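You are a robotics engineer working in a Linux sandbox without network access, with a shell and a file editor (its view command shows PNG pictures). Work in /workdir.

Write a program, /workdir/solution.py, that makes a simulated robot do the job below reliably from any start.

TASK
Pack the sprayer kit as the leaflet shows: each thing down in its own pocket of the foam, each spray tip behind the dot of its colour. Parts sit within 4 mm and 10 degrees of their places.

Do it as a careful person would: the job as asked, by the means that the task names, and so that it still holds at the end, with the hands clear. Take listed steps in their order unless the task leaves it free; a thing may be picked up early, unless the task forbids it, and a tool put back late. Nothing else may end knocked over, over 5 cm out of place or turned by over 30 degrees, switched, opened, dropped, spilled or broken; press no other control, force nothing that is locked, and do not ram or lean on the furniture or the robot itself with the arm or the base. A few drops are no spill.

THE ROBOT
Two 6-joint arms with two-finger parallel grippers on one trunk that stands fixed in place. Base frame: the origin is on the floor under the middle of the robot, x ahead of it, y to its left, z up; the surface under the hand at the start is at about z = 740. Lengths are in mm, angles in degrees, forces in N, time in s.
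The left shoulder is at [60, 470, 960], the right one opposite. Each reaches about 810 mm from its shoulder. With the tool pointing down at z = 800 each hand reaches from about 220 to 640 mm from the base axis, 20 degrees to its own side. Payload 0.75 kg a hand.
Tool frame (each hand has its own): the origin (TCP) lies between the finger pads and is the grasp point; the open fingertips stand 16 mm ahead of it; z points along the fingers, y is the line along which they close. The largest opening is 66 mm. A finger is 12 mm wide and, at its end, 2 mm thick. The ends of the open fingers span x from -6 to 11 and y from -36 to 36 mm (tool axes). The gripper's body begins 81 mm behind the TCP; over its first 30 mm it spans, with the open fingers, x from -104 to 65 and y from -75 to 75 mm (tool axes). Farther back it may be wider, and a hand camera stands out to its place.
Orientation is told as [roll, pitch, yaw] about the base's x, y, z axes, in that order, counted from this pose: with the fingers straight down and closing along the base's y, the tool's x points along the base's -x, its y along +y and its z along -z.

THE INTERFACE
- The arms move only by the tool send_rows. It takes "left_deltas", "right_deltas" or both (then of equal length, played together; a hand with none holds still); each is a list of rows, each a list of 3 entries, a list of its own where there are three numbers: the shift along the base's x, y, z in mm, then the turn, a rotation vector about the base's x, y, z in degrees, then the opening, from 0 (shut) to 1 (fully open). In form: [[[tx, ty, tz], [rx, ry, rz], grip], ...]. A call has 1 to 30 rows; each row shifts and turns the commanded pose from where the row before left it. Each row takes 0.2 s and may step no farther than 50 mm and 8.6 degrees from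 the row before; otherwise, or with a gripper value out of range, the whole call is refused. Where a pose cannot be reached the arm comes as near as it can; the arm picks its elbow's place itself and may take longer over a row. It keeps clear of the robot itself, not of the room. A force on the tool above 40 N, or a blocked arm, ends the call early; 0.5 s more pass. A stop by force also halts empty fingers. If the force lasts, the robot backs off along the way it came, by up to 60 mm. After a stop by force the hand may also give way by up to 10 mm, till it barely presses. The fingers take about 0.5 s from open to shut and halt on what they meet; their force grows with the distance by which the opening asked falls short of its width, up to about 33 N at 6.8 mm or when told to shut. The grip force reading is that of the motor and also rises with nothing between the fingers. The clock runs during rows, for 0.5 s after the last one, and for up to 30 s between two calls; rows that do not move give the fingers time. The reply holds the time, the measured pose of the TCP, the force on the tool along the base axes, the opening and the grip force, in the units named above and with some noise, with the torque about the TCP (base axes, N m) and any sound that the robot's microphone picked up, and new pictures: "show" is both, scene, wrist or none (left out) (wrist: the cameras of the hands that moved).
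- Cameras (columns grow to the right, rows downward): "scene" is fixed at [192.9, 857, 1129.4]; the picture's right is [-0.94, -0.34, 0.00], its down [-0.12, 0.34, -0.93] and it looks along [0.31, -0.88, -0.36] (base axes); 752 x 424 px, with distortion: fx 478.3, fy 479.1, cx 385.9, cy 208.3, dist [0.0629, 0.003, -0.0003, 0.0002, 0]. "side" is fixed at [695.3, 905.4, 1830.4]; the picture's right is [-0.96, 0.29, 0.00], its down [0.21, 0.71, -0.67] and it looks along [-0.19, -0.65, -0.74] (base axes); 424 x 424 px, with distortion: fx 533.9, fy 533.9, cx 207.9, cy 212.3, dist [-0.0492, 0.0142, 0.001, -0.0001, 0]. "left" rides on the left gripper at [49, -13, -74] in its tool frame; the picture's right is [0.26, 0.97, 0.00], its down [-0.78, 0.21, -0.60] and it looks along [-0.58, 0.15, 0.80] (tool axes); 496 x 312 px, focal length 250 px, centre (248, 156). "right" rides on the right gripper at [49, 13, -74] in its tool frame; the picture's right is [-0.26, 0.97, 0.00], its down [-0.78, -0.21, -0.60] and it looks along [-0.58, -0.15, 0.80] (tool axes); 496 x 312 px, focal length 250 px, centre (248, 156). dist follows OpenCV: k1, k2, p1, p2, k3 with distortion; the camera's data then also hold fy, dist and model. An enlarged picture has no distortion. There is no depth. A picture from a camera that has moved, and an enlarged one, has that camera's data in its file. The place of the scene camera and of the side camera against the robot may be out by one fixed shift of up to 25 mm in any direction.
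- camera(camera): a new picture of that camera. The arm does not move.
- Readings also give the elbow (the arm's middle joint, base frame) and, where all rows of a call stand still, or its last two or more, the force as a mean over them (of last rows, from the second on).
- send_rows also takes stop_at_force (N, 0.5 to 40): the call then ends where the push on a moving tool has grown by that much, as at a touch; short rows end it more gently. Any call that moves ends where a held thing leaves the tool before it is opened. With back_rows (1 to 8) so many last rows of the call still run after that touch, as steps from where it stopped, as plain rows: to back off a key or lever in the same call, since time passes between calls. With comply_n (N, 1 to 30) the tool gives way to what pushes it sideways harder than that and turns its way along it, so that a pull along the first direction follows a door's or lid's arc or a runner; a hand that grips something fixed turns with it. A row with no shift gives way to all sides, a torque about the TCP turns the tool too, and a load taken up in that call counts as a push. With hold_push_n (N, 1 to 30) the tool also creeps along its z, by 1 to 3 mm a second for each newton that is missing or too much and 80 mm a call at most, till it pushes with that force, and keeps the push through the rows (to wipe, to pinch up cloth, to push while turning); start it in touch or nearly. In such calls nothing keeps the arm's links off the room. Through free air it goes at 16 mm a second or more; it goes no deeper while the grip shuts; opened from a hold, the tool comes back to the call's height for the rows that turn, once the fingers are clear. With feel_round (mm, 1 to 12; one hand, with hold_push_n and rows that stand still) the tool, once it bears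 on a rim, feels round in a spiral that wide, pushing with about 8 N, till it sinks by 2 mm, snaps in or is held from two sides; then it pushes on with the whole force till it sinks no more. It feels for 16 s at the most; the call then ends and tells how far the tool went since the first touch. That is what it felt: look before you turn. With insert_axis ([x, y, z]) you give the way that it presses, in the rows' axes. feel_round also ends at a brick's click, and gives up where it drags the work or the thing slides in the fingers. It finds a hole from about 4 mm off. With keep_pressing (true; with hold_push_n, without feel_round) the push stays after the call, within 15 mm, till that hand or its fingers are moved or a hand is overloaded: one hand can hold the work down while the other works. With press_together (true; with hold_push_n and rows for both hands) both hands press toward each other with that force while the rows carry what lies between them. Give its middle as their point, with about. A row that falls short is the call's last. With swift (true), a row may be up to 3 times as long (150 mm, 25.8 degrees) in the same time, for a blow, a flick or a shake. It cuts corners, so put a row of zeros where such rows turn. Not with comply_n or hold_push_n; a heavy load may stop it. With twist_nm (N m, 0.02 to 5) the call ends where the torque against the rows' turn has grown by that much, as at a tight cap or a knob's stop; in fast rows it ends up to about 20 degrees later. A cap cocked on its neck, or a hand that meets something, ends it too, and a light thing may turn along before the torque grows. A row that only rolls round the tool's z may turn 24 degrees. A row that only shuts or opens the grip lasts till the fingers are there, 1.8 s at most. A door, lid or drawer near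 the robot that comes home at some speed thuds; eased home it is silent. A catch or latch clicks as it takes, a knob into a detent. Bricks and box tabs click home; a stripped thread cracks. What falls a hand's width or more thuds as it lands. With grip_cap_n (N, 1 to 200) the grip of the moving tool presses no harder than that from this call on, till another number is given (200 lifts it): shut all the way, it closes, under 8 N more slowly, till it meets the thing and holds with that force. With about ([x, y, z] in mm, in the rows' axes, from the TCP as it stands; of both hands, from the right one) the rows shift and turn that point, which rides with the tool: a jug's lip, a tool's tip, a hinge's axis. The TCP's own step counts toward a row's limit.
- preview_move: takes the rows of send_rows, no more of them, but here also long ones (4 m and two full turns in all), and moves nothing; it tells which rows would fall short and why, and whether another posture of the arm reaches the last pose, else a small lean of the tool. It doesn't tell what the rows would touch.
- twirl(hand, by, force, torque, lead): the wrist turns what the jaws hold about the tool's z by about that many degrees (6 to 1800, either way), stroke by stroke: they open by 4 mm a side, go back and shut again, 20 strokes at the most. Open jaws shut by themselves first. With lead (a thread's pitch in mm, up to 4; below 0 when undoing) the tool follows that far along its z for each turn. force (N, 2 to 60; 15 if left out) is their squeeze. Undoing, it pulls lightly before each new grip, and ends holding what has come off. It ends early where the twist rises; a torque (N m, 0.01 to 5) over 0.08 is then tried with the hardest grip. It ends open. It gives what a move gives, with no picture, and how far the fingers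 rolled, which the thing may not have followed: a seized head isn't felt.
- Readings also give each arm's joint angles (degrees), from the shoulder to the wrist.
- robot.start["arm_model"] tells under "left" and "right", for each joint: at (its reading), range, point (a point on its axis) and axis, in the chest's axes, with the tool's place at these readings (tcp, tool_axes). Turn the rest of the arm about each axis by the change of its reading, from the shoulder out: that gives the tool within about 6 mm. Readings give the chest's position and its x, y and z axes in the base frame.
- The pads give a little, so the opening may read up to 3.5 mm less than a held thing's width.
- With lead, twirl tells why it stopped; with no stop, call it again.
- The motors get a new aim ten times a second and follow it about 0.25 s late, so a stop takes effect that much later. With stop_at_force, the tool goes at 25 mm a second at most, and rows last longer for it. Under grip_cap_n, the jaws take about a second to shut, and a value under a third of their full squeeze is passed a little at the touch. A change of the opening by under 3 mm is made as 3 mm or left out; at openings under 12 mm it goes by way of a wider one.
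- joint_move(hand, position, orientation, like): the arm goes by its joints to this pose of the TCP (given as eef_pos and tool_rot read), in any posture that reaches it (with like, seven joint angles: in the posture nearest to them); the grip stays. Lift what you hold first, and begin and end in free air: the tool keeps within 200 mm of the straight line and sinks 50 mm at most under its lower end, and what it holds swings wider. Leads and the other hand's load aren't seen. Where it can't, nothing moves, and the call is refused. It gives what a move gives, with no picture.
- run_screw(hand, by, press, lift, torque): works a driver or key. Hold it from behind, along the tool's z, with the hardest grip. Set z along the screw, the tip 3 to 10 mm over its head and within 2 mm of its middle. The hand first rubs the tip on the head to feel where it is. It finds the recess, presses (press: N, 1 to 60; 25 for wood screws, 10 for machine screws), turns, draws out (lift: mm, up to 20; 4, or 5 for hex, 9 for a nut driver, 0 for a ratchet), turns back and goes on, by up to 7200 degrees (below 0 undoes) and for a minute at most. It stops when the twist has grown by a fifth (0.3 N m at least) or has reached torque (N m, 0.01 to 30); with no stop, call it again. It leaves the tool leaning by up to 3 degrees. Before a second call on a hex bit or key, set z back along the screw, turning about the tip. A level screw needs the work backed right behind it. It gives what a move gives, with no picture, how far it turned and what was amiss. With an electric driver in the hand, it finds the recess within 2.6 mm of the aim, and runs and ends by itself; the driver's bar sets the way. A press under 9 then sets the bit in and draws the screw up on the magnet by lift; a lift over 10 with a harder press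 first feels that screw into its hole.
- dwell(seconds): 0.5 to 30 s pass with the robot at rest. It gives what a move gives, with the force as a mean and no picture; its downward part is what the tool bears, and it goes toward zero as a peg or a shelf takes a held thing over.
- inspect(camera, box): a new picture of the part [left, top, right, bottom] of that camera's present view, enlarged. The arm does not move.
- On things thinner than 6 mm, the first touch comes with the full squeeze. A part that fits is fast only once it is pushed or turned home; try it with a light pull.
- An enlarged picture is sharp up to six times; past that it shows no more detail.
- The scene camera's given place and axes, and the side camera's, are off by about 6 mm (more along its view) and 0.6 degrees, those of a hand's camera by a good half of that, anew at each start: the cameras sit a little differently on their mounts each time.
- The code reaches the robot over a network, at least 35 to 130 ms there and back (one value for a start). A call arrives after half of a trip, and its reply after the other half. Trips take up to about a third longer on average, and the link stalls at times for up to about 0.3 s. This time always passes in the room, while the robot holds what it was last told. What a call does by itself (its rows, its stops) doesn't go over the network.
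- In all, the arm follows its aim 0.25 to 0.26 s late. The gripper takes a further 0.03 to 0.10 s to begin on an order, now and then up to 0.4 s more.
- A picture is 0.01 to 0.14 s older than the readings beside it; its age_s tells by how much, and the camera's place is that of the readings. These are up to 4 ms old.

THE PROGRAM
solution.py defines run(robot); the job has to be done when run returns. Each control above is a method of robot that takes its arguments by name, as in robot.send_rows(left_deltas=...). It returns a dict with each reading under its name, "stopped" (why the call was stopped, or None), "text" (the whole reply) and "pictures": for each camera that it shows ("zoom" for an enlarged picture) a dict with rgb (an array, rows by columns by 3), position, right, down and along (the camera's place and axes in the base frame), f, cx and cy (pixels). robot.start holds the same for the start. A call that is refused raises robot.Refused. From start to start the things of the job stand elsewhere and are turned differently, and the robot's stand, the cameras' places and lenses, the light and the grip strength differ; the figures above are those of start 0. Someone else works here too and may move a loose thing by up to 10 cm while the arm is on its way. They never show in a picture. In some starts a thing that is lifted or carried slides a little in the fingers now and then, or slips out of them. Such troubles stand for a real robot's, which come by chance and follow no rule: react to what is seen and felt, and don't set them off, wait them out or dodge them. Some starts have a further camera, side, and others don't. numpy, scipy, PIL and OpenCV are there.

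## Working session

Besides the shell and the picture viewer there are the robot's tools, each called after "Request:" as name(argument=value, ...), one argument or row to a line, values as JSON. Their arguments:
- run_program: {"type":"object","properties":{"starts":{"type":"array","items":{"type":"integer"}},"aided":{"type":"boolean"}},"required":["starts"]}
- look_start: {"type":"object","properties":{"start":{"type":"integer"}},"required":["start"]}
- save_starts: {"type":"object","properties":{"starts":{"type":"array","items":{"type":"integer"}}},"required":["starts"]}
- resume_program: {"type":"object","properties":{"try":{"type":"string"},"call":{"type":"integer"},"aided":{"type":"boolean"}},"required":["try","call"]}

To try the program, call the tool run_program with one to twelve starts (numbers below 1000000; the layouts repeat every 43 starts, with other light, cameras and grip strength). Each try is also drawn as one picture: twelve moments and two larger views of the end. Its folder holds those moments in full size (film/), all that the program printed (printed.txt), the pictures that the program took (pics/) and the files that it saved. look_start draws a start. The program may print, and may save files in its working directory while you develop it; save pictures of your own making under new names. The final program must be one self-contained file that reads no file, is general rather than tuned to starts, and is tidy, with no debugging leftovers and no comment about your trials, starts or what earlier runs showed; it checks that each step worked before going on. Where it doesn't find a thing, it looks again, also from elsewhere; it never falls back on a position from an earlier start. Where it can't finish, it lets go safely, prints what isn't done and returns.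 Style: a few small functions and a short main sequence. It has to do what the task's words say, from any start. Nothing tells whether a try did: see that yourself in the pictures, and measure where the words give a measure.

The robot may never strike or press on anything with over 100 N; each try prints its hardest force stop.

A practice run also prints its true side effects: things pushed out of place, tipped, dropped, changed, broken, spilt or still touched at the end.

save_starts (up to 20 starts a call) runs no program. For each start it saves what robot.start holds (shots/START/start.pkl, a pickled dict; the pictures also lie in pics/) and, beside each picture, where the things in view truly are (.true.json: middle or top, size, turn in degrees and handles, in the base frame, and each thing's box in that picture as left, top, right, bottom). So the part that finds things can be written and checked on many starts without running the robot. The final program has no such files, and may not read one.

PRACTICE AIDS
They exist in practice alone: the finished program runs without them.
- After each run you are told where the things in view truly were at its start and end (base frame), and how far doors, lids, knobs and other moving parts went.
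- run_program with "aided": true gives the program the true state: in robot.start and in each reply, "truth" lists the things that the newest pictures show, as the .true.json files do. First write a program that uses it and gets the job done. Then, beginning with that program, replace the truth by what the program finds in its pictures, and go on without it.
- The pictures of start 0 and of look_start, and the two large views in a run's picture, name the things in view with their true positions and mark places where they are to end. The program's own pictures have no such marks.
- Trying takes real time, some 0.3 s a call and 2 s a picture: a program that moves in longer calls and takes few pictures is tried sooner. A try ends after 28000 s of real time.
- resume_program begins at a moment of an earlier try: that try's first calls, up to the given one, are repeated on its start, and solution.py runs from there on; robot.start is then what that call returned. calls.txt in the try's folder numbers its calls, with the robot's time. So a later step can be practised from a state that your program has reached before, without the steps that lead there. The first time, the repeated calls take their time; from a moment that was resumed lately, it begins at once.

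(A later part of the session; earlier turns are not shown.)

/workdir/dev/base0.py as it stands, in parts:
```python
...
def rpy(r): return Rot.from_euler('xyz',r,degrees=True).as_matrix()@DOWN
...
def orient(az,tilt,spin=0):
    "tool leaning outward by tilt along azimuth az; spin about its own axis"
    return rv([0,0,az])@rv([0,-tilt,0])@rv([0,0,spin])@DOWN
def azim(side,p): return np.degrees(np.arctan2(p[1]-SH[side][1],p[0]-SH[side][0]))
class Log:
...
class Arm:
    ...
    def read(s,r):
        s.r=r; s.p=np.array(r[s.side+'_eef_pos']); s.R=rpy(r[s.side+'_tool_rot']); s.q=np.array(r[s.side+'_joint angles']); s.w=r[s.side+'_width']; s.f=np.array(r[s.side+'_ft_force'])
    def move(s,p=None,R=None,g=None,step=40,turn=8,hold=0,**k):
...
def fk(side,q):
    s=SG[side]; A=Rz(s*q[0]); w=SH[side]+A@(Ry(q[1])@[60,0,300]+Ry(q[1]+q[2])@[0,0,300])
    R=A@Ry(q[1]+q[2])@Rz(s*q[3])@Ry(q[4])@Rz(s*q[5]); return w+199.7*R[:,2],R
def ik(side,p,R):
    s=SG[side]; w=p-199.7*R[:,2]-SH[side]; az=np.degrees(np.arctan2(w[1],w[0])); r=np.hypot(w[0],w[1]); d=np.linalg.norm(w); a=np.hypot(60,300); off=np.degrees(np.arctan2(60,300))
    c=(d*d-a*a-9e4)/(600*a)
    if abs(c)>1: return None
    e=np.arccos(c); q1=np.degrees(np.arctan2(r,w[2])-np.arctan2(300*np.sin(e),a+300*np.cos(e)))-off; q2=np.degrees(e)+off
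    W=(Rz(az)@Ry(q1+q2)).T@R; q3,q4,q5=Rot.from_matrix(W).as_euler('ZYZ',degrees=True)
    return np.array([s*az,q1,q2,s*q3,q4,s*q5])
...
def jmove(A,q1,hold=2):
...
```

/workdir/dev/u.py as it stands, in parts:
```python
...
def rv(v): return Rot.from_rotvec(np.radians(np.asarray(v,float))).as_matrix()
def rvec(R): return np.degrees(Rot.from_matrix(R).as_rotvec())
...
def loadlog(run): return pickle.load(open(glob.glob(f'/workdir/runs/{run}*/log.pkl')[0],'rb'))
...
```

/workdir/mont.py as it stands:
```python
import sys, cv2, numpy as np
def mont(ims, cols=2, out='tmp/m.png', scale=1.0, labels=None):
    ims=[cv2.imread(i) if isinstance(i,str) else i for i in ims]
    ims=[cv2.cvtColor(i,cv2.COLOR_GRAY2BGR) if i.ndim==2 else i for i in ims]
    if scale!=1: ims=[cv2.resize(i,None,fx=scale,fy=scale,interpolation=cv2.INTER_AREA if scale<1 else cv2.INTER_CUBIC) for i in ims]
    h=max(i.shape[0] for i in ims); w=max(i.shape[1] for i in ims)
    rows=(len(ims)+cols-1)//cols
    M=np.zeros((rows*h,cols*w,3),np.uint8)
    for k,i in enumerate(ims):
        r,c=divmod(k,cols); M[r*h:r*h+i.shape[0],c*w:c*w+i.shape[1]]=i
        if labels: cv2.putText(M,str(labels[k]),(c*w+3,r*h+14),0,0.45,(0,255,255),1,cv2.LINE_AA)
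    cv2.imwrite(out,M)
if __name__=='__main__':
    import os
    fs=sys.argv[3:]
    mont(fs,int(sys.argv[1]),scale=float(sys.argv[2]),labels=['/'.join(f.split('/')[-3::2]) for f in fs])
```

```bash
cd /workdir; cat > tmp/f2.py <<'EOF'
import sys; sys.path.insert(0,'dev')
from u import *
exec(open('dev/base0.py').read())
L=loadlog('005_start1'); side='right'
r0=L[0][2]; cp=np.array(r0[side+'_eef_pos']); cR=rpy(r0[side+'_tool_rot']); qm=ik(side,cp,cR); t=0;c=0
keys=set()
for n,k,r in L[1:]:
    if n!='send_rows': continue
    keys|=set(r)
    t0=t;t=r['time_s']
    if side+'_deltas' not in k: continue
    for d,w,g in k[side+'_deltas']: cp=cp+d; cR=rv(w)@cR
    p=np.array(r[side+'_eef_pos']);R=rpy(r[side+'_tool_rot']); q=ik(side,p,R)
    c+=1
    if c<45: print(len(k[side+'_deltas']),'%.1f'%(t-t0),(p-cp).round(1),rvec(R@cR.T).round(1),(ik(side,cp,cR)-q).round(1),(q-qm).round(0),r[side+'_ft_force']); qm=q
print(keys)
EOF
python tmp/f2.py
```

```text
18 4.2 [-1.1  2.5  4.9] [1.1 0.5 0.1] [ 0.3 -0.1  1.  -1.  -1.7  0.5] [-65. -34.  46.   1. -12. -56.] [12.2, -2.2, 6.7]
18 4.1 [-0.6 -1.9  7.1] [0.8 0.7 0.1] [ 0.9  0.8  0.6 -1.8 -1.1  1.7] [ 64.   5.   2.  -9. -29.   0.] [1.7, 0.7, 6.4]
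20 4.7 [-0.5 -2.4  7.1] [-0.2 -0.8 -0.6] [-0.4  1.3  0.   3.  -0.  -3.3] [  2.  11.   2.  46. -23.  80.] [0.9, -1.0, 6.6]
27 6.1 [-2.6 -1.1  2.3] [ 0.3  1.4 -0.2] [ 0.4  0.1  0.2 -1.2 -1.1 -0. ] [  -6.   19.  -41.  -21.   48. -114.] [-13.2, -12.1, -7.5]
22 5.1 [-0.7 -4.2 -0.9] [-0.5  0.  -0.3] [ 0.1  0.6 -0.9  0.4  0.  -0.2] [ 2.  1. -5.  4. -6. 89.] [-10.9, -14.6, -4.6]
30 6.9 [ -0.3   1.2 -11.5] [-1.8  3.   0.3] [ 0.2 -2.4  2.1 -0.9 -3.2  0.6] [  -6.   -4.   16.  -17.  -19. -136.] [14.2, 12.5, 3.3]
5 1.6 [ -1.9   1.2 -11.7] [-1.6  3.2  0.3] [ 0.2 -2.1  1.7 -1.3 -3.1  0.8] [ -1.  -1.   2.  -1.  -2. -14.] [12.9, 12.1, 3.0]
14 3.5 [-1.9 -0.7  7.1] [-0.9  1.   0.7] [ 0.1  0.5  1.4  3.4 -2.7 -3.6] [ -5.  11.   2.  43. -15. -46.] [4.2, 2.0, 5.7]
4 1.5 [-4.4 -3.7 -9.1] [-2.1  2.7  0.5] [ 0.2 -0.8  0.8  3.4 -2.9 -3.8] [ 0.  0. -2. -1. -0. -2.] [-7.2, -6.7, -3.3]
5 1.6 [-0.3  2.4  5.3] [-0.9  1.   1.2] [-0.  -0.3  2.3  2.9 -3.  -2.7] [-4.  0. -0. -2.  1.  6.] [-2.2, -0.6, 4.5]
5 1.7 [-0.2 -1.1  6. ] [-0.8  1.   0.6] [ 0.3  0.3  1.5  3.2 -2.7 -3.3] [ 5.  1.  3.  3. -3. -6.] [2.7, 0.8, 4.9]
24 5.5 [ 1.4 -1.6 -7.3] [-2.7  2.2 -0.6] [ 0.3 -1.6  2.1 -5.1 -2.8  5.4] [ 19. -15.  19. -87.  -0.  57.] [9.1, 13.3, -2.0]
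18 4.3 [-3.2 -0.9 -0.5] [0.  1.1 0.7] [ 0.2  0.1 -0.2 -1.  -0.4  0.9] [ -1.   4. -35.  40.  48.  72.] [-8.6, -12.2, -6.7]
30 6.7 [-2.2  0.8  4.6] [-1.5  1.1  0. ] [-0.4 -0.4  2.1  1.2 -3.4 -1.4] [ -17.    8.    7.   10.  -30. -122.] [3.7, 3.5, 6.3]
9 2.5 [ 0.1 -2.1 -1.7] [-1.7  0.9 -0.6] [ 0.  -1.2  2.   0.2 -2.8 -0.1] [ 19.   4. -23. -17.  22. -16.] [-11.0, -20.1, -8.6]
25 5.7 [1.1 0.8 3.6] [0.4 1.3 0.8] [ 0.9 -1.1  1.4 -1.1 -2.1  0.8] [-39. -54.  60.  41.  -4. 101.] [10.0, 2.4, 7.0]
20 4.7 [-0.6  0.2 -3.2] [-2.   1.5 -0.3] [-0.1 -2.3  4.   0.1 -4.2 -0.3] [ 33.  68. -74. -35.   8. -78.] [-13.9, -18.6, -6.5]
4 1.5 [0.2 2.1 0.7] [-1.7  1.5 -0. ] [-0.1 -2.7  5.2 -0.1 -4.7  0. ] [-2.  3. -0. -0.  3. -4.] [-13.8, -16.4, -3.7]
5 1.6 [  0.8   1.1 -18.5] [-3.6  2.  -0.1] [-0.2 -4.4  4.8  0.4 -4.5 -0.2] [ 5. -0.  1. -0. -1.  0.] [15.1, 21.7, 4.2]
4 1.5 [ -1.    2.7 -20.6] [-3.4  2.4  0.3] [-0.3 -4.3  4.3  0.1 -4.2  0.2] [-3. -2.  4. -1. -3.  3.] [13.8, 18.3, 0.9]
8 2.3 [ -1.6   0.2 -17.1] [-2.5  3.   0.7] [-0.1 -3.5  3.1  0.3 -3.6 -0.6] [-11.  -2.   9.  23.  -2.   4.] [18.7, 17.5, 0.9]
30 6.7 [ 1.8 -0.9 -0.7] [ 0.5  1.  -0.1] [ 0.6 -0.3  0.3 -1.1 -0.2  0.2] [ 10.   3. -28.  -5.  26. 129.] [-13.3, -15.9, -7.5]
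1 0.8 [ 1.8 -0.8 -0.6] [ 0.5  1.  -0.1] [ 0.6 -0.4  0.4 -1.1 -0.3  0.2] [ 0.  0. -0.  0.  0.  0.] [-12.3, -15.2, -6.9]
22 5.1 [ 0.8 -1.9 -4.5] [-1.7  2.7 -0. ] [ 0.8 -1.3  1.9 -3.9 -3.2  4. ] [  0. -38.  79. -29. -64. -71.] [10.4, 11.8, 0.4]
30 6.7 [ 1.  -2.7  0.2] [ 0.1 -0.5  0.6] [ 0.1  0.9 -1.5  0.4  1.   0.5] [ 21.  29. -54.   2.  45. 138.] [-6.7, -22.5, -7.1]
2 1.0 [ 0.9 -2.5  0.4] [ 0.1 -0.5  0.6] [ 0.1  0.8 -1.4  0.4  1.   0.5] [ 0.  0. -0.  0.  0.  0.] [-6.1, -21.1, -7.2]
28 6.3 [-2.2 -0.1 -6.7] [-0.1  2.3  0.4] [ 0.3 -1.3  0.6 -0.8 -1.7  0.3] [ -45.  -17.   38.   38.  -22. -113.] [16.2, 8.5, 0.1]
7 2.1 [  0.3  -2.8 -11.6] [-0.2  3.1  0.1] [ 1.1 -1.6  0.  -1.5 -1.6  0.8] [  1. -13.  -7.  -6.  11.  -5.] [3.8, 1.4, -4.5]
4 1.5 [ 1.3  1.2 -5.4] [-0.1  2.5  0.8] [ 0.6 -1.8  1.4 -1.4 -2.2  0.9] [-0. -1.  1. -1. -1. -0.] [13.4, 7.5, 5.6]
4 1.4 [ 0.9  1.1 -9.8] [-0.3  2.6  0.3] [ 0.6 -1.7  0.5 -1.3 -1.4  0.6] [ 3. -2. -2. -2.  3.  3.] [0.0, -0.5, -9.3]
5 1.7 [-1.8 -0.3  6.6] [0.7 0.7 1. ] [ 0.6 -0.   1.1 -1.4 -1.9  1.1] [-2.  1.  1.  5. -5.  1.] [1.7, 1.4, 6.9]
15 3.8 [-0.5  0.1  1.7] [-0.7  1.8  0.3] [ 0.2 -1.2  2.2 -0.6 -2.9 -0.1] [ 10.  17. -17.  -8.  14. -50.] [-14.1, -11.9, -7.9]
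17 4.1 [ 0.2 -0.1  7.3] [-1.5  0.9 -0.5] [-0.3  0.4  1.9  0.5 -4.1 -0.6] [  8.   2.  30. -22. -62. -46.] [2.3, 2.5, 6.0]
18 4.3 [-2.5 -0.5  2.1] [-1.7  1.1  0. ] [-0.4 -1.2  2.6  0.6 -3.3 -0.6] [ -5.  12. -47.  14.  67.  -8.] [-18.8, -15.4, -9.0]
30 6.7 [1.9 0.5 0.7] [0.2 1.1 0.1] [ 0.5 -1.8  3.5 -1.1 -2.2  0.1] [  8.  10. -27.  -0.  25. 135.] [-19.6, -24.4, -13.7]
11 2.7 [ 1.1 -0.2  1.5] [ 0.6  0.3 -0.1] [ 0.3 -0.1  0.4 -0.6 -0.1 -0.1] [ 3.  1. -5. -1.  6. 41.] [-12.4, -17.3, -9.4]
25 5.8 [  0.8  -0.9 -12.1] [-2.9  0.3 -0.3] [-0.5 -1.9  1.2  2.1 -1.6 -1.7] [  1. -20.  56.  10. -55. 104.] [12.1, 17.8, 2.4]
30 6.7 [-1.7 -1.8  0.5] [ 0.4  1.2 -0.2] [ 0.4  0.3 -0.4 -1.2 -0.2  0.2] [   1.    9.  -23.  -16.   23. -136.] [-10.5, -16.3, -5.6]
13 3.2 [-0.9 -2.2  1.1] [-0.3  2.  -0.2] [ 0.6 -0.9  2.  -1.5 -2.4  0.7] [  1.   5. -11.  -7.  11. -50.] [-14.9, -23.2, -8.7]
4 1.5 [ 0.1  1.3 -8. ] [-1.1  2.2  0. ] [ 0.4 -2.3  2.6 -1.2 -2.3  0.8] [-0. -0.  3.  1. -1. -0.] [4.9, 8.7, 0.9]
5 1.7 [ 0.5 -1.2  1. ] [-0.4  1.6  0.3] [ 0.5 -1.   2.1 -1.1 -2.1  1. ] [ 0.  1. -4.  2.  1.  4.] [-15.4, -23.6, -9.7]
4 1.5 [-0.5  1.3 -3.1] [-0.4  2.1  0.1] [ 0.4 -1.7  2.4 -1.5 -2.2  0.8] [-1. -0.  4. -2.  1. -3.] [9.0, 12.7, 5.3]
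16 3.9 [-0.3  1.5 -4.5] [-0.2  1.9  0.9] [ 0.6 -1.2  0.8 -1.9 -1.4  1.9] [-16. -41.  56.  19. -44.  26.] [11.5, 10.5, 4.3]
17 4.1 [-1.9 -2.7  0.9] [ 0.1  0.  -0.5] [ 0.1  1.1 -1.9 -0.1  0.9 -0.1] [  3.  42. -54.   8.  38.  53.] [-19.3, -18.1, -7.5]
{'left_width', 'right_eef_pos', 'right_mean force', 'truth', 'time_s', 'left_joint angles', 'right_ft_force', 'chest position', 'left_ft_force', 'left_torque', 'right_joint angles', 'right_width', 'right_torque', 'text', 'right_elbow', 'right_tool_rot', "right joints allow a turn about the tool's z of", 'right_grasp_force', 'left_elbow', 'stopped', 'left_eef_pos', 'left_tool_rot', 'left_mean force', 'chest axes', 'pictures', 'left_grasp_force', "left joints allow a turn about the tool's z of"}
```

```bash
cd /workdir; cat > dev/e4.py <<'EOF'
def run(robot):
    robot=Log(robot); A=Arm(robot,'right'); s='right'; out=[]
    def go(q,hold=0):
        p,R=fk(s,q); A.move(p,R,hold=hold); qm=ik(s,A.p,A.R); out.append((tag,q,qm,A.f,A.r['time_s']))
    for k,(p,tilt,side) in enumerate((([400,-400,870],0,0),([520,-80,870],35,0),([450,-250,870],15,25))):
        q0=ik(s,np.array(p,float),orient(azim(s,p),tilt)@rv([side,0,0])); jmove(A,q0); print(q0)
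        tag=(k,'hold')
        for i in range(4): go(q0,8)
        tri=np.r_[np.arange(0,2,.5),np.arange(2,-2,-.25),np.arange(-2,2.01,.25)]
        tag=(k,'all')
        for a in tri: go(q0+a*np.array([.5,1,-1,1,1,1]))
        if k==1:
            for j in (1,2,4):
                tag=(k,j)
                for a in tri[::2]: go(q0+a*np.eye(6)[j])
    pickle.dump(out,open('hyst.pkl','wb'))
EOF
cat dev/base0.py dev/e4.py > solution.py
```

```text
(no output)
```

Request:
run_program(
  starts=[0],
)

```text
start 0: the program ran to its end; ended at 172 s after 183 calls; force stops 0; side effects: none; picture: runs/007_start0/film.png
truly, at the start (base frame, mm): kit box middle [547.0, -60.0, 772.0], turned -93.0 degrees; cordless sprayer middle [619.0, 277.0, 764.0], turned -92.0 degrees; refill bottle middle [559.0, 225.0, 762.0], turned -91.0 degrees; refill bottle middle [437.0, 178.0, 762.0], turned -94.0 degrees; cleaning brush middle [414.0, 431.0, 748.0], turned -43.0 degrees; spare battery middle [616.0, -283.0, 749.0], turned -21.0 degrees; banded cable hank middle [427.0, 291.0, 749.0], turned 113.0 degrees; small funnel middle [686.0, -536.0, 762.0], turned 39.0 degrees; dosing cup middle [581.0, -620.0, 761.0], turned 8.0 degrees; charging adaptor middle [602.0, -446.0, 761.0], turned 17.0 degrees; spray tip middle [515.0, -412.0, 755.0], turned -61.0 degrees; spray tip middle [510.0, -362.0, 755.0], turned -106.0 degrees; spray tip middle [547.0, -291.0, 755.0], turned 32.0 degrees; spare filter middle [354.0, -545.0, 756.0], turned 91.0 degrees; spare filter middle [613.0, -373.0, 756.0], turned -116.0 degrees; kitting board middle [428.0, -410.0, 746.0], turned -90.0 degrees
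truly, at the end (base frame, mm): kit box middle [547.0, -60.0, 772.0], turned -93.0 degrees; cordless sprayer middle [619.0, 277.0, 764.0], turned -92.0 degrees; refill bottle middle [559.0, 225.0, 762.0], turned -91.0 degrees; refill bottle middle [437.0, 178.0, 762.0], turned -94.0 degrees; cleaning brush middle [414.0, 431.0, 748.0], turned -43.0 degrees; spare battery middle [616.0, -283.0, 749.0], turned -21.0 degrees; banded cable hank middle [427.0, 291.0, 749.0], turned 113.0 degrees; small funnel middle [686.0, -536.0, 762.0], turned 39.0 degrees; dosing cup middle [581.0, -620.0, 761.0], turned 8.0 degrees; charging adaptor middle [602.0, -446.0, 761.0], turned 17.0 degrees; spray tip middle [515.0, -412.0, 755.0], turned -61.0 degrees; spray tip middle [510.0, -362.0, 755.0], turned -106.0 degrees; spray tip middle [547.0, -291.0, 755.0], turned 32.0 degrees; spare filter middle [354.0, -545.0, 756.0], turned 91.0 degrees; spare filter middle [613.0, -373.0, 756.0], turned -116.0 degrees; kitting board middle [428.0, -410.0, 746.0], turned -90.0 degrees
[ 1.16336340e+01  8.82395905e+00  1.17462155e+02  1.40289550e-16
  5.37138858e+01 -4.06827794e-16]
[ 4.02921478e+01  3.51415041e+01  8.20735254e+01 -5.03474440e-16
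  2.77849705e+01  3.12284937e-16]
[ 41.31485913  21.24896174 103.97599802 -36.11896751  51.58666622
  37.3529803 ]
```

```bash
cd /workdir; python - <<'EOF'
import sys; sys.path.insert(0,'dev')
from u import *
o=pickle.load(open(glob.glob('runs/007*/hyst.pkl')[0],'rb')); last=None
for tag,q,qm,f,t in o:
    if tag!=last: print(tag); i=0
    if tag[1]=='hold': q0=q
    last=tag; i+=1
    if tag[1]!='all' or (tag[0]<2 or i%3==0): print('  ',(q-q0)[[1,2,4]],'meas',qm-q0,'E',q-qm,f)
EOF
```

```text
(0, 'hold')
   [0. 0. 0.] meas [-0.26 -0.09  0.23  0.85  0.67 -0.92] E [ 0.26  0.09 -0.23 -0.85 -0.67  0.92] [ 5.6  2.4 -3.4]
   [0. 0. 0.] meas [-0.28 -0.21  0.3   0.85  0.71 -0.84] E [ 0.28  0.21 -0.3  -0.85 -0.71  0.84] [ 4.6  2.5 -3.8]
   [0. 0. 0.] meas [-0.29 -0.24  0.32  0.85  0.72 -0.86] E [ 0.29  0.24 -0.32 -0.85 -0.72  0.86] [ 4.6  1.4 -3.4]
   [0. 0. 0.] meas [-0.35 -0.26  0.34  0.98  0.73 -0.98] E [ 0.35  0.26 -0.34 -0.98 -0.73  0.98] [ 4.6  0.9 -2.7]
(0, 'all')
   [0. 0. 0.] meas [-0.36 -0.27  0.34  0.98  0.73 -1.  ] E [ 0.36  0.27 -0.34 -0.98 -0.73  1.  ] [ 4.4  1.3 -3.4]
   [ 0.5 -0.5  0.5] meas [-0.21 -0.19  0.22  1.48  0.98 -0.62] E [ 0.46  0.69 -0.72 -0.98 -0.48  1.12] [-7.3 -2.1 -2.6]
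   [ 1. -1.  1.] meas [ 0.15 -0.27  0.14  1.61  0.92  0.05] E [ 0.35  1.27 -1.14 -0.61  0.08  0.95] [-9.2 -3.1 -2.6]
   [ 1.5 -1.5  1.5] meas [ 0.33  0.13 -0.68  2.23  1.81  0.4 ] E [ 0.42  1.37 -0.82 -0.73 -0.31  1.1 ] [-11.7  -2.6  -0.5]
   [ 2. -2.  2.] meas [ 0.42  0.66 -1.05  2.76  2.23  1.01] E [ 0.58  1.34 -0.95 -0.76 -0.23  0.99] [-12.3  -3.    0. ]
   [ 1.75 -1.75  1.75] meas [ 0.48  0.68 -1.13  2.74  2.39  0.68] E [ 0.4   1.07 -0.62 -0.99 -0.64  1.07] [-4.2 -1.   2.2]
   [ 1.5 -1.5  1.5] meas [ 0.48  0.7  -1.16  2.37  2.42  0.7 ] E [ 0.27  0.8  -0.34 -0.87 -0.92  0.8 ] [-2.8 -1.3  2.8]
   [ 1.25 -1.25  1.25] meas [ 0.48  0.66 -0.99  2.12  1.89  0.71] E [ 0.14  0.59 -0.26 -0.87 -0.64  0.54] [6.6 1.8 2. ]
   [ 1. -1.  1.] meas [ 0.28  0.7  -1.05  1.86  1.92  0.36] E [ 0.22  0.3   0.05 -0.86 -0.92  0.64] [3.6 1.3 0.2]
   [ 0.75 -0.75  0.75] meas [ 0.01  0.68 -0.61  1.86  1.42 -0.02] E [ 0.36  0.07 -0.14 -1.11 -0.67  0.77] [9.2 2.  0.7]
   [ 0.5 -0.5  0.5] meas [-0.08  0.67 -0.53  1.73  1.36 -0.34] E [ 0.33 -0.17  0.03 -1.23 -0.86  0.84] [ 6.6  2.4 -2.1]
   [ 0.25 -0.25  0.25] meas [-0.27  0.61 -0.32  1.6   1.01 -0.76] E [ 0.39 -0.36  0.07 -1.35 -0.76  1.01] [11.6  2.6 -1.6]
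   [0. 0. 0.] meas [-0.48  0.6   0.02  1.46  0.8  -1.29] E [ 0.48 -0.6  -0.02 -1.46 -0.8   1.29] [12.9  3.1 -3.1]
   [-0.25  0.25 -0.25] meas [-0.58  0.21  0.61  0.85  0.19 -1.45] E [ 0.46 -0.46 -0.36 -1.1  -0.44  1.2 ] [13.6  2.1 -4.3]
   [-0.5  0.5 -0.5] meas [-0.54  0.2   0.6   0.6   0.21 -1.26] E [ 0.29 -0.7  -0.1  -1.1  -0.71  0.76] [ 9.1  2.2 -6.6]
   [-0.75  0.75 -0.75] meas [-0.81 -0.17  0.84  0.6   0.04 -1.93] E [ 0.44 -0.58 -0.09 -1.35 -0.79  1.18] [13.7  3.1 -2.9]
   [-1.  1. -1.] meas [-1.03 -0.28  0.93  0.6  -0.03 -2.15] E [ 0.53 -0.72  0.07 -1.6  -0.97  1.15] [10.2  2.  -4.4]
   [-1.25  1.25 -1.25] meas [-1.03 -0.61  1.1  -0.01 -0.3  -2.19] E [ 0.4  -0.64  0.15 -1.24 -0.95  0.94] [14.3  2.7 -3.4]
   [-1.5  1.5 -1.5] meas [-1.21 -0.9   1.42  0.01 -0.63 -2.78] E [ 0.46 -0.6   0.08 -1.51 -0.87  1.28] [13.9  2.7 -3.4]
   [-1.75  1.75 -1.75] meas [-1.34 -1.05  1.54 -0.62 -0.62 -2.94] E [ 0.47 -0.7   0.21 -1.13 -1.13  1.19] [13.2  2.1 -3.5]
   [-2.  2. -2.] meas [-1.38 -1.41  1.93 -0.72 -1.06 -3.02] E [ 0.38 -0.59  0.07 -1.28 -0.94  1.02] [14.4  3.3 -2.5]
   [-1.75  1.75 -1.75] meas [-1.28 -1.42  1.99 -0.59 -1.1  -2.89] E [ 0.4  -0.33 -0.24 -1.16 -0.65  1.14] [ 4.5  1.5 -6.5]
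   [-1.5  1.5 -1.5] meas [-1.33 -1.4   1.9  -0.36 -0.71 -2.98] E [ 0.58 -0.1  -0.4  -1.14 -0.79  1.48] [-2.9 -0.5 -6.7]
   [-1.25  1.25 -1.25] meas [-1.16 -1.45  1.85 -0.36 -0.71 -2.61] E [ 0.53  0.2  -0.6  -0.89 -0.54  1.36] [-3.6 -1.2 -5.5]
   [-1.  1. -1.] meas [-1.06 -1.43  1.7  -0.23 -0.58 -2.28] E [ 0.56  0.43 -0.7  -0.77 -0.42  1.28] [-5.5 -1.8 -4.8]
   [-0.75  0.75 -0.75] meas [-0.76 -1.42  1.42 -0.11 -0.41 -1.66] E [ 0.38  0.67 -0.67 -0.64 -0.34  0.91] [-7.2 -1.  -4.1]
   [-0.5  0.5 -0.5] meas [-0.75 -1.45  1.02  0.51  0.04 -1.61] E [ 0.5   0.95 -0.52 -1.01 -0.54  1.11] [-9.1 -0.6 -2.2]
   [-0.25  0.25 -0.25] meas [-0.72 -1.44  0.98  0.51  0.07 -1.58] E [ 0.59  1.19 -0.73 -0.76 -0.32  1.33] [-5.4 -2.6 -0.5]
   [0. 0. 0.] meas [-0.51 -1.39  0.91  0.99  0.29 -1.05] E [ 0.51  1.39 -0.91 -0.99 -0.29  1.05] [-11.2  -2.9  -0.4]
   [ 0.25 -0.25  0.25] meas [-0.42 -1.33  0.83  1.11  0.31 -1.14] E [ 0.55  1.58 -1.08 -0.86 -0.06  1.39] [-12.   -3.2   1. ]
   [ 0.5 -0.5  0.5] meas [-0.21 -0.99  0.41  1.47  0.89 -0.53] E [ 0.46  1.49 -0.91 -0.97 -0.39  1.03] [-11.5  -2.9  -0.2]
   [ 0.75 -0.75  0.75] meas [-0.13 -0.76  0.25  1.48  0.91 -0.26] E [ 0.51  1.51 -1.   -0.73 -0.16  1.01] [-11.4  -2.7   0. ]
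   [ 1. -1.  1.] meas [-0.11 -0.34 -0.1   1.97  1.33 -0.1 ] E [ 0.61  1.34 -0.9  -0.97 -0.33  1.1 ] [-10.7  -2.6   0. ]
   [ 1.25 -1.25  1.25] meas [ 0.21 -0.12 -0.28  1.98  1.38  0.11] E [ 0.42  1.37 -0.97 -0.73 -0.13  1.14] [-11.2  -3.3   0.6]
   [ 1.5 -1.5  1.5] meas [ 0.24 -0.02 -0.41  2.35  1.4   0.24] E [ 0.51  1.52 -1.09 -0.85  0.1   1.26] [-11.3  -2.7  -1.1]
   [ 1.75 -1.75  1.75] meas [ 0.53  0.4  -0.73  2.38  1.77  0.92] E [ 0.35  1.35 -1.02 -0.63 -0.02  0.83] [-11.4  -2.8  -0.7]
   [ 2. -2.  2.] meas [ 0.56  0.65 -1.    2.87  1.88  0.97] E [ 0.44  1.35 -1.   -0.87  0.12  1.03] [-11.7  -3.8  -0.1]
(1, 'hold')
   [0. 0. 0.] meas [-0.47 -0.46  1.1   2.09 -0.12 -2.25] E [ 0.47  0.46 -1.1  -2.09  0.12  2.25] [-9.4 -8.7  2.3]
   [0. 0. 0.] meas [-0.49 -0.4   0.95  2.23 -0.13 -2.47] E [ 0.49  0.4  -0.95 -2.23  0.13  2.47] [-8.1 -8.   2.3]
   [0. 0. 0.] meas [-0.45 -0.35  0.84  2.06 -0.07 -2.21] E [ 0.45  0.35 -0.84 -2.06  0.07  2.21] [-7.8 -8.8  2.4]
   [0. 0. 0.] meas [-0.39 -0.38  0.93  2.01 -0.24 -2.11] E [ 0.39  0.38 -0.93 -2.01  0.24  2.11] [-7.  -7.9  2.3]
(1, 'all')
   [0. 0. 0.] meas [-0.39 -0.35  0.89  2.   -0.22 -2.1 ] E [ 0.39  0.35 -0.89 -2.    0.22  2.1 ] [-7.1 -7.2  2.9]
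   [ 0.5 -0.5  0.5] meas [-0.22  0.09  0.23  2.46  0.49 -1.53] E [ 0.47  0.41 -0.73 -1.96  0.01  2.03] [-13.4 -11.9   1.2]
   [ 1. -1.  1.] meas [-0.05  0.4   0.11  3.33  0.59 -1.57] E [ 0.55  0.6  -1.11 -2.33  0.41  2.57] [-11.4 -10.5   0.9]
   [ 1.5 -1.5  1.5] meas [ 0.29  0.95 -0.46  3.63  1.25 -0.68] E [ 0.46  0.55 -1.04 -2.13  0.25  2.18] [-14.  -11.2   2.4]
   [ 2. -2.  2.] meas [ 0.55  1.39 -0.94  3.9   1.83 -0.15] E [ 0.45  0.61 -1.06 -1.9   0.17  2.15] [-12.6 -12.1   3.1]
   [ 1.75 -1.75  1.75] meas [ 0.58  1.42 -1.1   3.94  1.86 -0.08] E [ 0.29  0.33 -0.65 -2.19 -0.11  1.83] [-13.  -10.4   2.2]
   [ 1.5 -1.5  1.5] meas [ 0.54  1.43 -1.08  3.85  1.68 -0.72] E [ 0.21  0.07 -0.42 -2.35 -0.18  2.22] [3.  2.9 3.9]
   [ 1.25 -1.25  1.25] meas [ 0.49  1.48 -1.14  3.35  1.72 -0.84] E [ 0.14 -0.23 -0.11 -2.1  -0.47  2.09] [4.2 2.2 1.9]
   [ 1. -1.  1.] meas [ 0.26  1.45 -1.    3.32  1.63 -1.08] E [ 0.24 -0.45  0.   -2.32 -0.63  2.08] [6.3 6.5 1.8]
   [ 0.75 -0.75  0.75] meas [ 0.23  1.45 -0.91  2.52  1.25 -1.02] E [ 0.15 -0.7   0.16 -1.77 -0.5   1.77] [6.4 5.8 1. ]
   [ 0.5 -0.5  0.5] meas [ 0.04  1.42 -0.18  2.69  0.66 -1.41] E [ 0.21 -0.92 -0.32 -2.19 -0.16  1.91] [8.2 6.8 0.5]
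   [ 0.25 -0.25  0.25] meas [-0.12  1.43  0.09  2.77  0.4  -2.3 ] E [ 0.25 -1.18 -0.34 -2.52 -0.15  2.55] [11.4 10.1 -1.9]
   [0. 0. 0.] meas [-0.08  1.41  0.13  2.03  0.38 -2.03] E [ 0.08 -1.41 -0.13 -2.03 -0.38  2.03] [ 7.4  6.8 -4.3]
   [-0.25  0.25 -0.25] meas [-0.31  1.4   0.16  2.01  0.26 -2.46] E [ 0.18 -1.65  0.09 -2.26 -0.51  2.21] [ 7.5  7.4 -4.6]
   [-0.5  0.5 -0.5] meas [-0.37  1.33  0.64  1.4  -0.06 -2.4 ] E [ 0.12 -1.83 -0.14 -1.9  -0.44  1.9 ] [13.7 12.  -4.3]
   [-0.75  0.75 -0.75] meas [-0.56  1.23  0.93  1.54 -0.25 -2.76] E [ 0.19 -1.98 -0.18 -2.29 -0.5   2.01] [14.4 13.5 -4.9]
   [-1.  1. -1.] meas [-0.63  1.02  1.07  1.43 -0.47 -2.72] E [ 0.13 -2.02 -0.07 -2.43 -0.53  1.72] [15.2 12.8 -4.7]
   [-1.25  1.25 -1.25] meas [-0.77  0.85  1.37  1.08 -0.93 -3.19] E [ 0.14 -2.1  -0.12 -2.33 -0.32  1.94] [13.6 11.  -4.8]
   [-1.5  1.5 -1.5] meas [-0.83  0.63  1.43  0.92 -0.99 -3.67] E [ 0.08 -2.13  0.07 -2.42 -0.51  2.17] [16.3 13.1 -5.2]
   [-1.75  1.75 -1.75] meas [-0.98  0.27  1.79  0.65 -1.4  -3.79] E [ 0.1  -2.02 -0.04 -2.4  -0.35  2.04] [14.7 12.6 -4. ]
   [-2.  2. -2.] meas [-1.09 -0.15  2.34  0.51 -1.76 -4.42] E [ 0.09 -1.85 -0.34 -2.51 -0.24  2.42] [15.5 12.1 -5.3]
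   [-1.75  1.75 -1.75] meas [-1.09 -0.14  2.31  0.04 -1.44 -3.59] E [ 0.21 -1.61 -0.56 -1.79 -0.31  1.84] [ 2.3  0.5 -7.2]
   [-1.5  1.5 -1.5] meas [-1.11 -0.17  2.32  0.8  -1.49 -3.87] E [ 0.36 -1.33 -0.82 -2.3  -0.01  2.37] [ 0.6  0.3 -4.4]
   [-1.25  1.25 -1.25] meas [-0.98 -0.2   2.28  0.95 -1.4  -3.81] E [ 0.35 -1.05 -1.03 -2.2   0.15  2.56] [-1.3 -3.3 -5. ]
   [-1.  1. -1.] meas [-0.85 -0.18  1.92  0.89 -1.05 -2.99] E [ 0.35 -0.82 -0.92 -1.89  0.05  1.99] [-1.9 -1.9 -2.2]
   [-0.75  0.75 -0.75] meas [-0.77 -0.19  1.7   1.03 -1.02 -3.04] E [ 0.4  -0.56 -0.95 -1.78  0.27  2.29] [-7.1 -6.2 -3.3]
   [-0.5  0.5 -0.5] meas [-0.54 -0.18  1.62  1.22 -0.74 -2.2 ] E [ 0.29 -0.32 -1.12 -1.72  0.24  1.7 ] [-5.6 -3.3 -3.7]
   [-0.25  0.25 -0.25] meas [-0.56 -0.23  1.51  2.05 -0.45 -2.62] E [ 0.43 -0.02 -1.26 -2.3   0.2   2.37] [-8.9 -7.4 -2. ]
   [0. 0. 0.] meas [-0.54 -0.18  1.28  2.4  -0.28 -2.58] E [ 0.54  0.18 -1.28 -2.4   0.28  2.58] [-8.3 -7.6  0. ]
   [ 0.25 -0.25  0.25] meas [-0.22 -0.19  0.83  2.07  0.18 -1.93] E [ 0.34  0.44 -1.08 -1.82  0.07  2.18] [-12.2 -10.    0. ]
   [ 0.5 -0.5  0.5] meas [-0.14 -0.16  0.77  2.65  0.21 -1.96] E [ 0.39  0.66 -1.27 -2.15  0.29  2.46] [-9.1 -7.2  2.3]
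   [ 0.75 -0.75  0.75] meas [-0.05 -0.01  0.41  2.61  0.52 -1.77] E [ 0.42  0.76 -1.16 -1.86  0.23  2.52] [-13.8 -11.1   1.3]
   [ 1. -1.  1.] meas [ 0.05  0.22  0.32  3.04  0.55 -1.39] E [ 0.45  0.78 -1.32 -2.04  0.45  2.39] [-12.1 -10.9   1.9]
   [ 1.25 -1.25  1.25] meas [ 0.27  0.53 -0.04  3.13  0.78 -0.95] E [ 0.35  0.72 -1.21 -1.88  0.47  2.2 ] [-13.3 -11.8   1. ]
   [ 1.5 -1.5  1.5] meas [ 0.24  0.77 -0.42  3.51  1.31 -0.95] E [ 0.51  0.73 -1.08 -2.01  0.19  2.45] [-9.5 -7.2  3. ]
   [ 1.75 -1.75  1.75] meas [ 0.46  0.97 -0.49  3.84  1.43 -0.54] E [ 0.42  0.78 -1.26 -2.09  0.32  2.29] [-9.2 -9.   1.4]
   [ 2. -2.  2.] meas [ 0.56  1.24 -0.68  3.82  1.64 -0.33] E [ 0.44  0.76 -1.32 -1.82  0.36  2.33] [-12.2 -12.2   1.4]
(1, 1)
   [0. 0. 0.] meas [-0.14  1.18  0.56  2.08  0.08 -1.8 ] E [ 0.14 -1.18 -0.56 -2.08 -0.08  1.8 ] [12.  10.1 -1. ]
   [1. 0. 0.] meas [-0.15  1.17  0.59  1.78  0.05 -1.62] E [ 0.15 -0.17 -0.59 -1.78 -0.05  1.62] [3.6 4.4 1. ]
   [2. 0. 0.] meas [-0.24  1.32  0.5   2.21  0.09 -2.16] E [ 0.24  0.68 -0.5  -2.21 -0.09  2.16] [ 0.5 -0.9  5.1]
   [1.5 0.  0. ] meas [-0.29  1.37  0.44  2.28  0.21 -2.43] E [ 0.29  0.13 -0.44 -2.28 -0.21  2.43] [2.2 2.3 3.3]
   [1. 0. 0.] meas [-0.3   1.38  0.47  2.3   0.18 -2.45] E [ 0.3  -0.38 -0.47 -2.3  -0.18  2.45] [ 1.3  1.3 -0.7]
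   [0.5 0.  0. ] meas [-0.29  1.28  0.67  2.59  0.18 -2.62] E [ 0.29 -0.78 -0.67 -2.59 -0.18  2.62] [ 4.9  4.5 -1.3]
   [0. 0. 0.] meas [-0.3   1.27  0.67  2.61  0.19 -2.65] E [ 0.3  -1.27 -0.67 -2.61 -0.19  2.65] [ 3.8  4.4 -4.8]
   [-0.5  0.   0. ] meas [-0.31  1.26  0.63  2.61  0.24 -2.66] E [ 0.31 -1.76 -0.63 -2.61 -0.24  2.66] [ 5.5  4.6 -6.9]
   [-1.  0.  0.] meas [-0.33  0.94  0.64  2.25  0.24 -2.69] E [ 0.33 -1.94 -0.64 -2.25 -0.24  2.69] [ 5.1  4.6 -8. ]
   [-1.5  0.   0. ] meas [-0.32  0.32  0.54  1.96  0.35 -1.91] E [ 0.32 -1.82 -0.54 -1.96 -0.35  1.91] [11.1  9.1 -5.3]
   [-2.  0.  0.] meas [-0.31 -0.1   0.57  2.27  0.26 -2.1 ] E [ 0.31 -1.9  -0.57 -2.27 -0.26  2.1 ] [ 7.3  7.3 -7.4]
   [-1.5  0.   0. ] meas [-0.33 -0.14  0.54  2.22  0.02 -2.16] E [ 0.33 -1.36 -0.54 -2.22 -0.02  2.16] [ 8.   6.9 -5.2]
   [-1.  0.  0.] meas [-0.35 -0.16  0.56  1.96  0.02 -2.19] E [ 0.35 -0.84 -0.56 -1.96 -0.02  2.19] [ 5.9  4.5 -2.9]
   [-0.5  0.   0. ] meas [-0.35 -0.17  0.55  2.49  0.05 -2.58] E [ 0.35 -0.33 -0.55 -2.49 -0.05  2.58] [-0.1  0.5 -0.6]
   [0. 0. 0.] meas [-0.36 -0.15  0.52  2.4   0.06 -2.59] E [ 0.36  0.15 -0.52 -2.4  -0.06  2.59] [-2.  -0.3  0.7]
   [0.5 0.  0. ] meas [-0.38 -0.01  0.61  2.35  0.13 -2.81] E [ 0.38  0.51 -0.61 -2.35 -0.13  2.81] [-11.6 -10.1   1.6]
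   [1. 0. 0.] meas [-0.38  0.29  0.59  2.28 -0.06 -2.26] E [ 0.38  0.71 -0.59 -2.28  0.06  2.26] [ 1.3 -0.2  5.1]
   [1.5 0.  0. ] meas [-0.39  0.79  0.5   1.98  0.03 -2.08] E [ 0.39  0.71 -0.5  -1.98 -0.03  2.08] [-0.4 -1.2  3.2]
   [2. 0. 0.] meas [-0.38  1.19  0.72  1.96 -0.1  -2.06] E [ 0.38  0.81 -0.72 -1.96  0.1   2.06] [-2.6 -2.1  3.7]
(1, 2)
   [0. 0. 0.] meas [-0.38  1.2   0.71  2.14  0.11 -2.04] E [ 0.38 -1.2  -0.71 -2.14 -0.11  2.04] [-0.1  0.  -4. ]
   [0. 1. 0.] meas [-0.37  1.18  1.62  1.83 -0.19 -1.85] E [ 0.37 -1.18 -0.62 -1.83  0.19  1.85] [13.3  9.1 -2.3]
   [0. 2. 0.] meas [-0.33  1.17  2.56  2.   -0.11 -2.15] E [ 0.33 -1.17 -0.56 -2.    0.11  2.15] [11.4  9.8 -3.7]
   [0.  1.5 0. ] meas [-0.33  1.15  2.45  1.99 -0.07 -2.13] E [ 0.33 -1.15 -0.95 -1.99  0.07  2.13] [-4.1 -3.7 -5.3]
   [0. 1. 0.] meas [-0.3   1.14  1.9   1.64  0.08 -1.88] E [ 0.3  -1.14 -0.9  -1.64 -0.08  1.88] [-3.2 -4.7 -6.3]
   [0.  0.5 0. ] meas [-0.33  1.14  1.5   2.31  0.08 -2.33] E [ 0.33 -1.14 -1.   -2.31 -0.08  2.33] [-4.1 -2.8 -4. ]
   [0. 0. 0.] meas [-0.3   1.12  0.8   1.97  0.1  -2.08] E [ 0.3  -1.12 -0.8  -1.97 -0.1   2.08] [-4.6 -5.8 -5.1]
   [ 0.  -0.5  0. ] meas [-0.3   1.09  0.42  1.78  0.2  -2.08] E [ 0.3  -1.09 -0.92 -1.78 -0.2   2.08] [-3.4 -3.2 -3.9]
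   [ 0. -1.  0.] meas [-0.33  1.1  -0.25  2.43  0.28 -2.51] E [ 0.33 -1.1  -0.75 -2.43 -0.28  2.51] [-4.4 -4.1 -4.3]
   [ 0.  -1.5  0. ] meas [-0.3   1.09 -0.56  2.31  0.3  -2.46] E [ 0.3  -1.09 -0.94 -2.31 -0.3   2.46] [-3.7 -3.4 -4.5]
   [ 0. -2.  0.] meas [-0.32  1.05 -1.23  2.25  0.31 -2.49] E [ 0.32 -1.05 -0.77 -2.25 -0.31  2.49] [-4.3 -4.3 -4.7]
   [ 0.  -1.5  0. ] meas [-0.32  1.05 -1.18  2.17  0.15 -2.51] E [ 0.32 -1.05 -0.32 -2.17 -0.15  2.51] [12.6  8.6 -0.4]
   [ 0. -1.  0.] meas [-0.35  1.03 -0.86  2.91  0.07 -2.95] E [ 0.35 -1.03 -0.14 -2.91 -0.07  2.95] [ 9.   8.4 -2. ]
   [ 0.  -0.5  0. ] meas [-0.35  1.05 -0.37  2.9   0.06 -2.94] E [ 0.35 -1.05 -0.13 -2.9  -0.06  2.94] [ 9.5  7.5 -1.3]
   [0. 0. 0.] meas [-0.37  1.05  0.36  2.92  0.04 -2.98] E [ 0.37 -1.05 -0.36 -2.92 -0.04  2.98] [10.4  8.7 -2.5]
   [0.  0.5 0. ] meas [-0.35  1.01  0.85  2.69  0.08 -2.93] E [ 0.35 -1.01 -0.35 -2.69 -0.08  2.93] [ 4.2  4.7 -3.4]
   [0. 1. 0.] meas [-0.34  1.01  1.39  1.88  0.12 -1.78] E [ 0.34 -1.01 -0.39 -1.88 -0.12  1.78] [11.5  8.5 -2. ]
   [0.  1.5 0. ] meas [-0.37  0.96  1.68  1.91  0.07 -1.84] E [ 0.37 -0.96 -0.18 -1.91 -0.07  1.84] [ 9.   6.9 -2.9]
   [0. 2. 0.] meas [-0.33  0.97  2.3   1.65  0.04 -1.58] E [ 0.33 -0.97 -0.3  -1.65 -0.04  1.58] [ 4.3  3.8 -3.4]
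(1, 4)
   [0. 0. 0.] meas [-0.32  0.95  1.09  2.09  0.08 -2.13] E [ 0.32 -0.95 -1.09 -2.09 -0.08  2.13] [-4.9 -3.2 -4.5]
   [0. 0. 1.] meas [-0.31  0.97  0.71  2.13  1.15 -2.39] E [ 0.31 -0.97 -0.71 -2.13 -0.15  2.39] [-5.8 -5.3 -4. ]
   [0. 0. 2.] meas [-0.32  0.93  0.81  2.22  1.49 -2.56] E [ 0.32 -0.93 -0.81 -2.22  0.51  2.56] [ 4.2  3.1 -4.7]
   [0.  0.  1.5] meas [-0.3   0.91  0.8   1.77  1.5  -1.81] E [ 0.3  -0.91 -0.8  -1.77 -0.    1.81] [ 7.   5.6 -2.4]
   [0. 0. 1.] meas [-0.32  0.89  0.75  1.68  1.47 -1.66] E [ 0.32 -0.89 -0.75 -1.68 -0.47  1.66] [-0.5 -0.8 -2.8]
   [0.  0.  0.5] meas [-0.35  0.88  0.74  1.74  1.   -1.74] E [ 0.35 -0.88 -0.74 -1.74 -0.5   1.74] [ 2.8  2.3 -2.1]
   [0. 0. 0.] meas [-0.34  0.86  0.75  2.19  0.21 -1.98] E [ 0.34 -0.86 -0.75 -2.19 -0.21  1.98] [ 3.5  4.1 -1.2]
   [ 0.   0.  -0.5] meas [-0.32  0.94  0.58  2.11 -0.41 -1.98] E [ 0.32 -0.94 -0.58 -2.11 -0.09  1.98] [8.7 6.3 0.2]
   [ 0.  0. -1.] meas [-0.28  0.92  0.61  1.86 -0.61 -1.73] E [ 0.28 -0.92 -0.61 -1.86 -0.39  1.73] [ 3.6  2.6 -1.2]
   [ 0.   0.  -1.5] meas [-0.32  0.81  0.81  2.02 -1.6  -2.08] E [ 0.32 -0.81 -0.81 -2.02  0.1   2.08] [ 7.9  5.9 -1.7]
   [ 0.  0. -2.] meas [-0.34  0.81  0.75  2.04 -1.65 -2.11] E [ 0.34 -0.81 -0.75 -2.04 -0.35  2.11] [ 3.1  3.  -1.6]
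   [ 0.   0.  -1.5] meas [-0.33  0.82  0.79  2.23 -1.79 -2.12] E [ 0.33 -0.82 -0.79 -2.23  0.29  2.12] [ 7.4  7.3 -2.9]
   [ 0.  0. -1.] meas [-0.35  0.76  0.82  2.35 -1.35 -2.31] E [ 0.35 -0.76 -0.82 -2.35  0.35  2.31] [ 2.6  2.2 -2.8]
   [ 0.   0.  -0.5] meas [-0.33  0.82  0.81  2.21 -1.11 -2.25] E [ 0.33 -0.82 -0.81 -2.21  0.61  2.25] [ 3.2  1.8 -2.5]
   [0. 0. 0.] meas [-0.31  0.77  0.8   1.68 -0.35 -1.76] E [ 0.31 -0.77 -0.8  -1.68  0.35  1.76] [ 1.7  1.2 -4. ]
   [0.  0.  0.5] meas [-0.33  0.77  0.78  1.69 -0.04 -1.78] E [ 0.33 -0.77 -0.78 -1.69  0.54  1.78] [ 5.3  2.7 -2.5]
   [0. 0. 1.] meas [-0.33  0.74  0.79  1.63  0.88 -1.71] E [ 0.33 -0.74 -0.79 -1.63  0.12  1.71] [-1.9 -2.1 -2.8]
   [0.  0.  1.5] meas [-0.32  0.74  0.82  1.61  0.96 -1.69] E [ 0.32 -0.74 -0.82 -1.61  0.54  1.69] [10.7  9.  -1.8]
   [0. 0. 2.] meas [-0.32  0.72  0.85  1.45  1.95 -1.45] E [ 0.32 -0.72 -0.85 -1.45  0.05  1.45] [-7.  -5.  -3.5]
(2, 'hold')
   [0. 0. 0.] meas [-0.32  0.92  0.41  0.69 -0.5  -1.07] E [ 0.32 -0.92 -0.41 -0.69  0.5   1.07] [ 7.8  6.6 -6.6]
   [0. 0. 0.] meas [-0.32  0.81  0.48  0.71 -0.46 -1.09] E [ 0.32 -0.81 -0.48 -0.71  0.46  1.09] [ 8.   5.7 -7.4]
   [0. 0. 0.] meas [-0.31  0.75  0.48  0.74 -0.41 -1.13] E [ 0.31 -0.75 -0.48 -0.74  0.41  1.13] [ 7.3  6.2 -6.5]
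   [0. 0. 0.] meas [-0.29  0.72  0.42  0.78 -0.33 -1.18] E [ 0.29 -0.72 -0.42 -0.78  0.33  1.18] [ 5.9  5.  -5.5]
(2, 'all')
   [ 1. -1.  1.] meas [ 0.06  0.68  0.15  1.68  0.24 -0.29] E [ 0.44  0.32 -1.15 -0.68  0.76  1.29] [-4.2 -5.  -3.8]
   [ 1.75 -1.75  1.75] meas [ 0.63  0.75 -1.24  2.6   1.69  0.56] E [ 0.25  1.   -0.51 -0.85  0.06  1.19] [-1.4 -0.7  3.6]
   [ 1. -1.  1.] meas [ 0.44  0.76 -0.77  1.96  1.19  0.02] E [ 0.06  0.24 -0.23 -0.96 -0.19  0.98] [2.6 4.1 0.4]
   [ 0.25 -0.25  0.25] meas [-0.01  0.72  0.14  1.2   0.06 -0.75] E [ 0.13 -0.47 -0.39 -0.95  0.19  1.  ] [ 8.2  9.3 -1.3]
   [-0.5  0.5 -0.5] meas [-0.52  0.46  0.73  0.84 -0.61 -2.01] E [ 0.27 -0.96 -0.23 -1.34  0.11  1.51] [11.2 10.3 -5.2]
   [-1.25  1.25 -1.25] meas [-0.77 -0.13  1.39 -0.18 -1.21 -2.26] E [ 0.14 -1.12 -0.14 -1.07 -0.04  1.01] [11.  11.6 -4.7]
   [-2.  2. -2.] meas [-1.08 -1.14  2.54 -1.21 -2.22 -2.82] E [ 0.08 -0.86 -0.54 -0.79  0.22  0.82] [10.5 11.4 -4.2]
   [-1.25  1.25 -1.25] meas [-1.02 -1.19  2.46 -0.51 -2.06 -2.89] E [ 0.4  -0.06 -1.21 -0.74  0.81  1.64] [-2.4 -3.5 -5.8]
   [-0.5  0.5 -0.5] meas [-0.61 -1.21  1.79  0.04 -1.32 -1.62] E [ 0.36  0.71 -1.29 -0.54  0.82  1.12] [-6.8 -7.3  0.1]
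   [ 0.25 -0.25  0.25] meas [-0.22 -1.02  0.89  0.96 -0.38 -1.3 ] E [ 0.34  1.27 -1.14 -0.71  0.63  1.55] [-7.3 -7.2  2.2]
   [ 1. -1.  1.] meas [ 0.09 -0.45  0.21  1.89  0.28 -0.72] E [ 0.41  1.45 -1.21 -0.89  0.72  1.72] [-9.3 -9.   0.8]
   [ 1.75 -1.75  1.75] meas [ 0.55  0.37 -0.6   2.37  1.41  0.57] E [ 0.32  1.38 -1.15 -0.62  0.34  1.18] [-9.4 -9.3  0.9]
```

```bash
cd /workdir; cat > dev/e5.py <<'EOF'
def run(robot):
    A=Arm(robot,'right'); s='right'; out={}
    p=np.array([520,-80,870.]); q0=ik(s,p,orient(azim(s,p),35)); jmove(A,q0); A.move(hold=10)
    def series(tag,f,n=12):
        o=[]
        for i in range(n):
            A.read(robot.send_rows(right_deltas=f(i))); o.append(np.r_[A.p,A.r['right_tool_rot'],np.delete(A.q,2),A.r['time_s']])
        out[tag]=np.array(o)
    Z=[0,0,0]
    series('zero',lambda i:[[Z,Z,1]])
    series('tiny',lambda i:[[[0,0,.01],Z,1]])
    series('tiny+hold',lambda i:[[[0,0,.01],Z,1]]+[[Z,Z,1]]*4)
    series('back and forth',lambda i:[[[0,0,1.],Z,1],[[0,0,-1.],Z,1]])
    series('up 1',lambda i:[[[0,0,1.],Z,1]],20)
    series('down 1',lambda i:[[[0,0,-1.],Z,1]],30)
    series('side .3',lambda i:[[[-.19,.23,0],Z,1]],20)
    series('big',lambda i:[[[0,0,30.],Z,1],[[0,0,0.],Z,1],[[0,0,-30.],Z,1]],8)
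    pickle.dump(out,open('jit.pkl','wb'))
EOF
cat dev/base0.py dev/e5.py > solution.py
```

```text
(no output)
```

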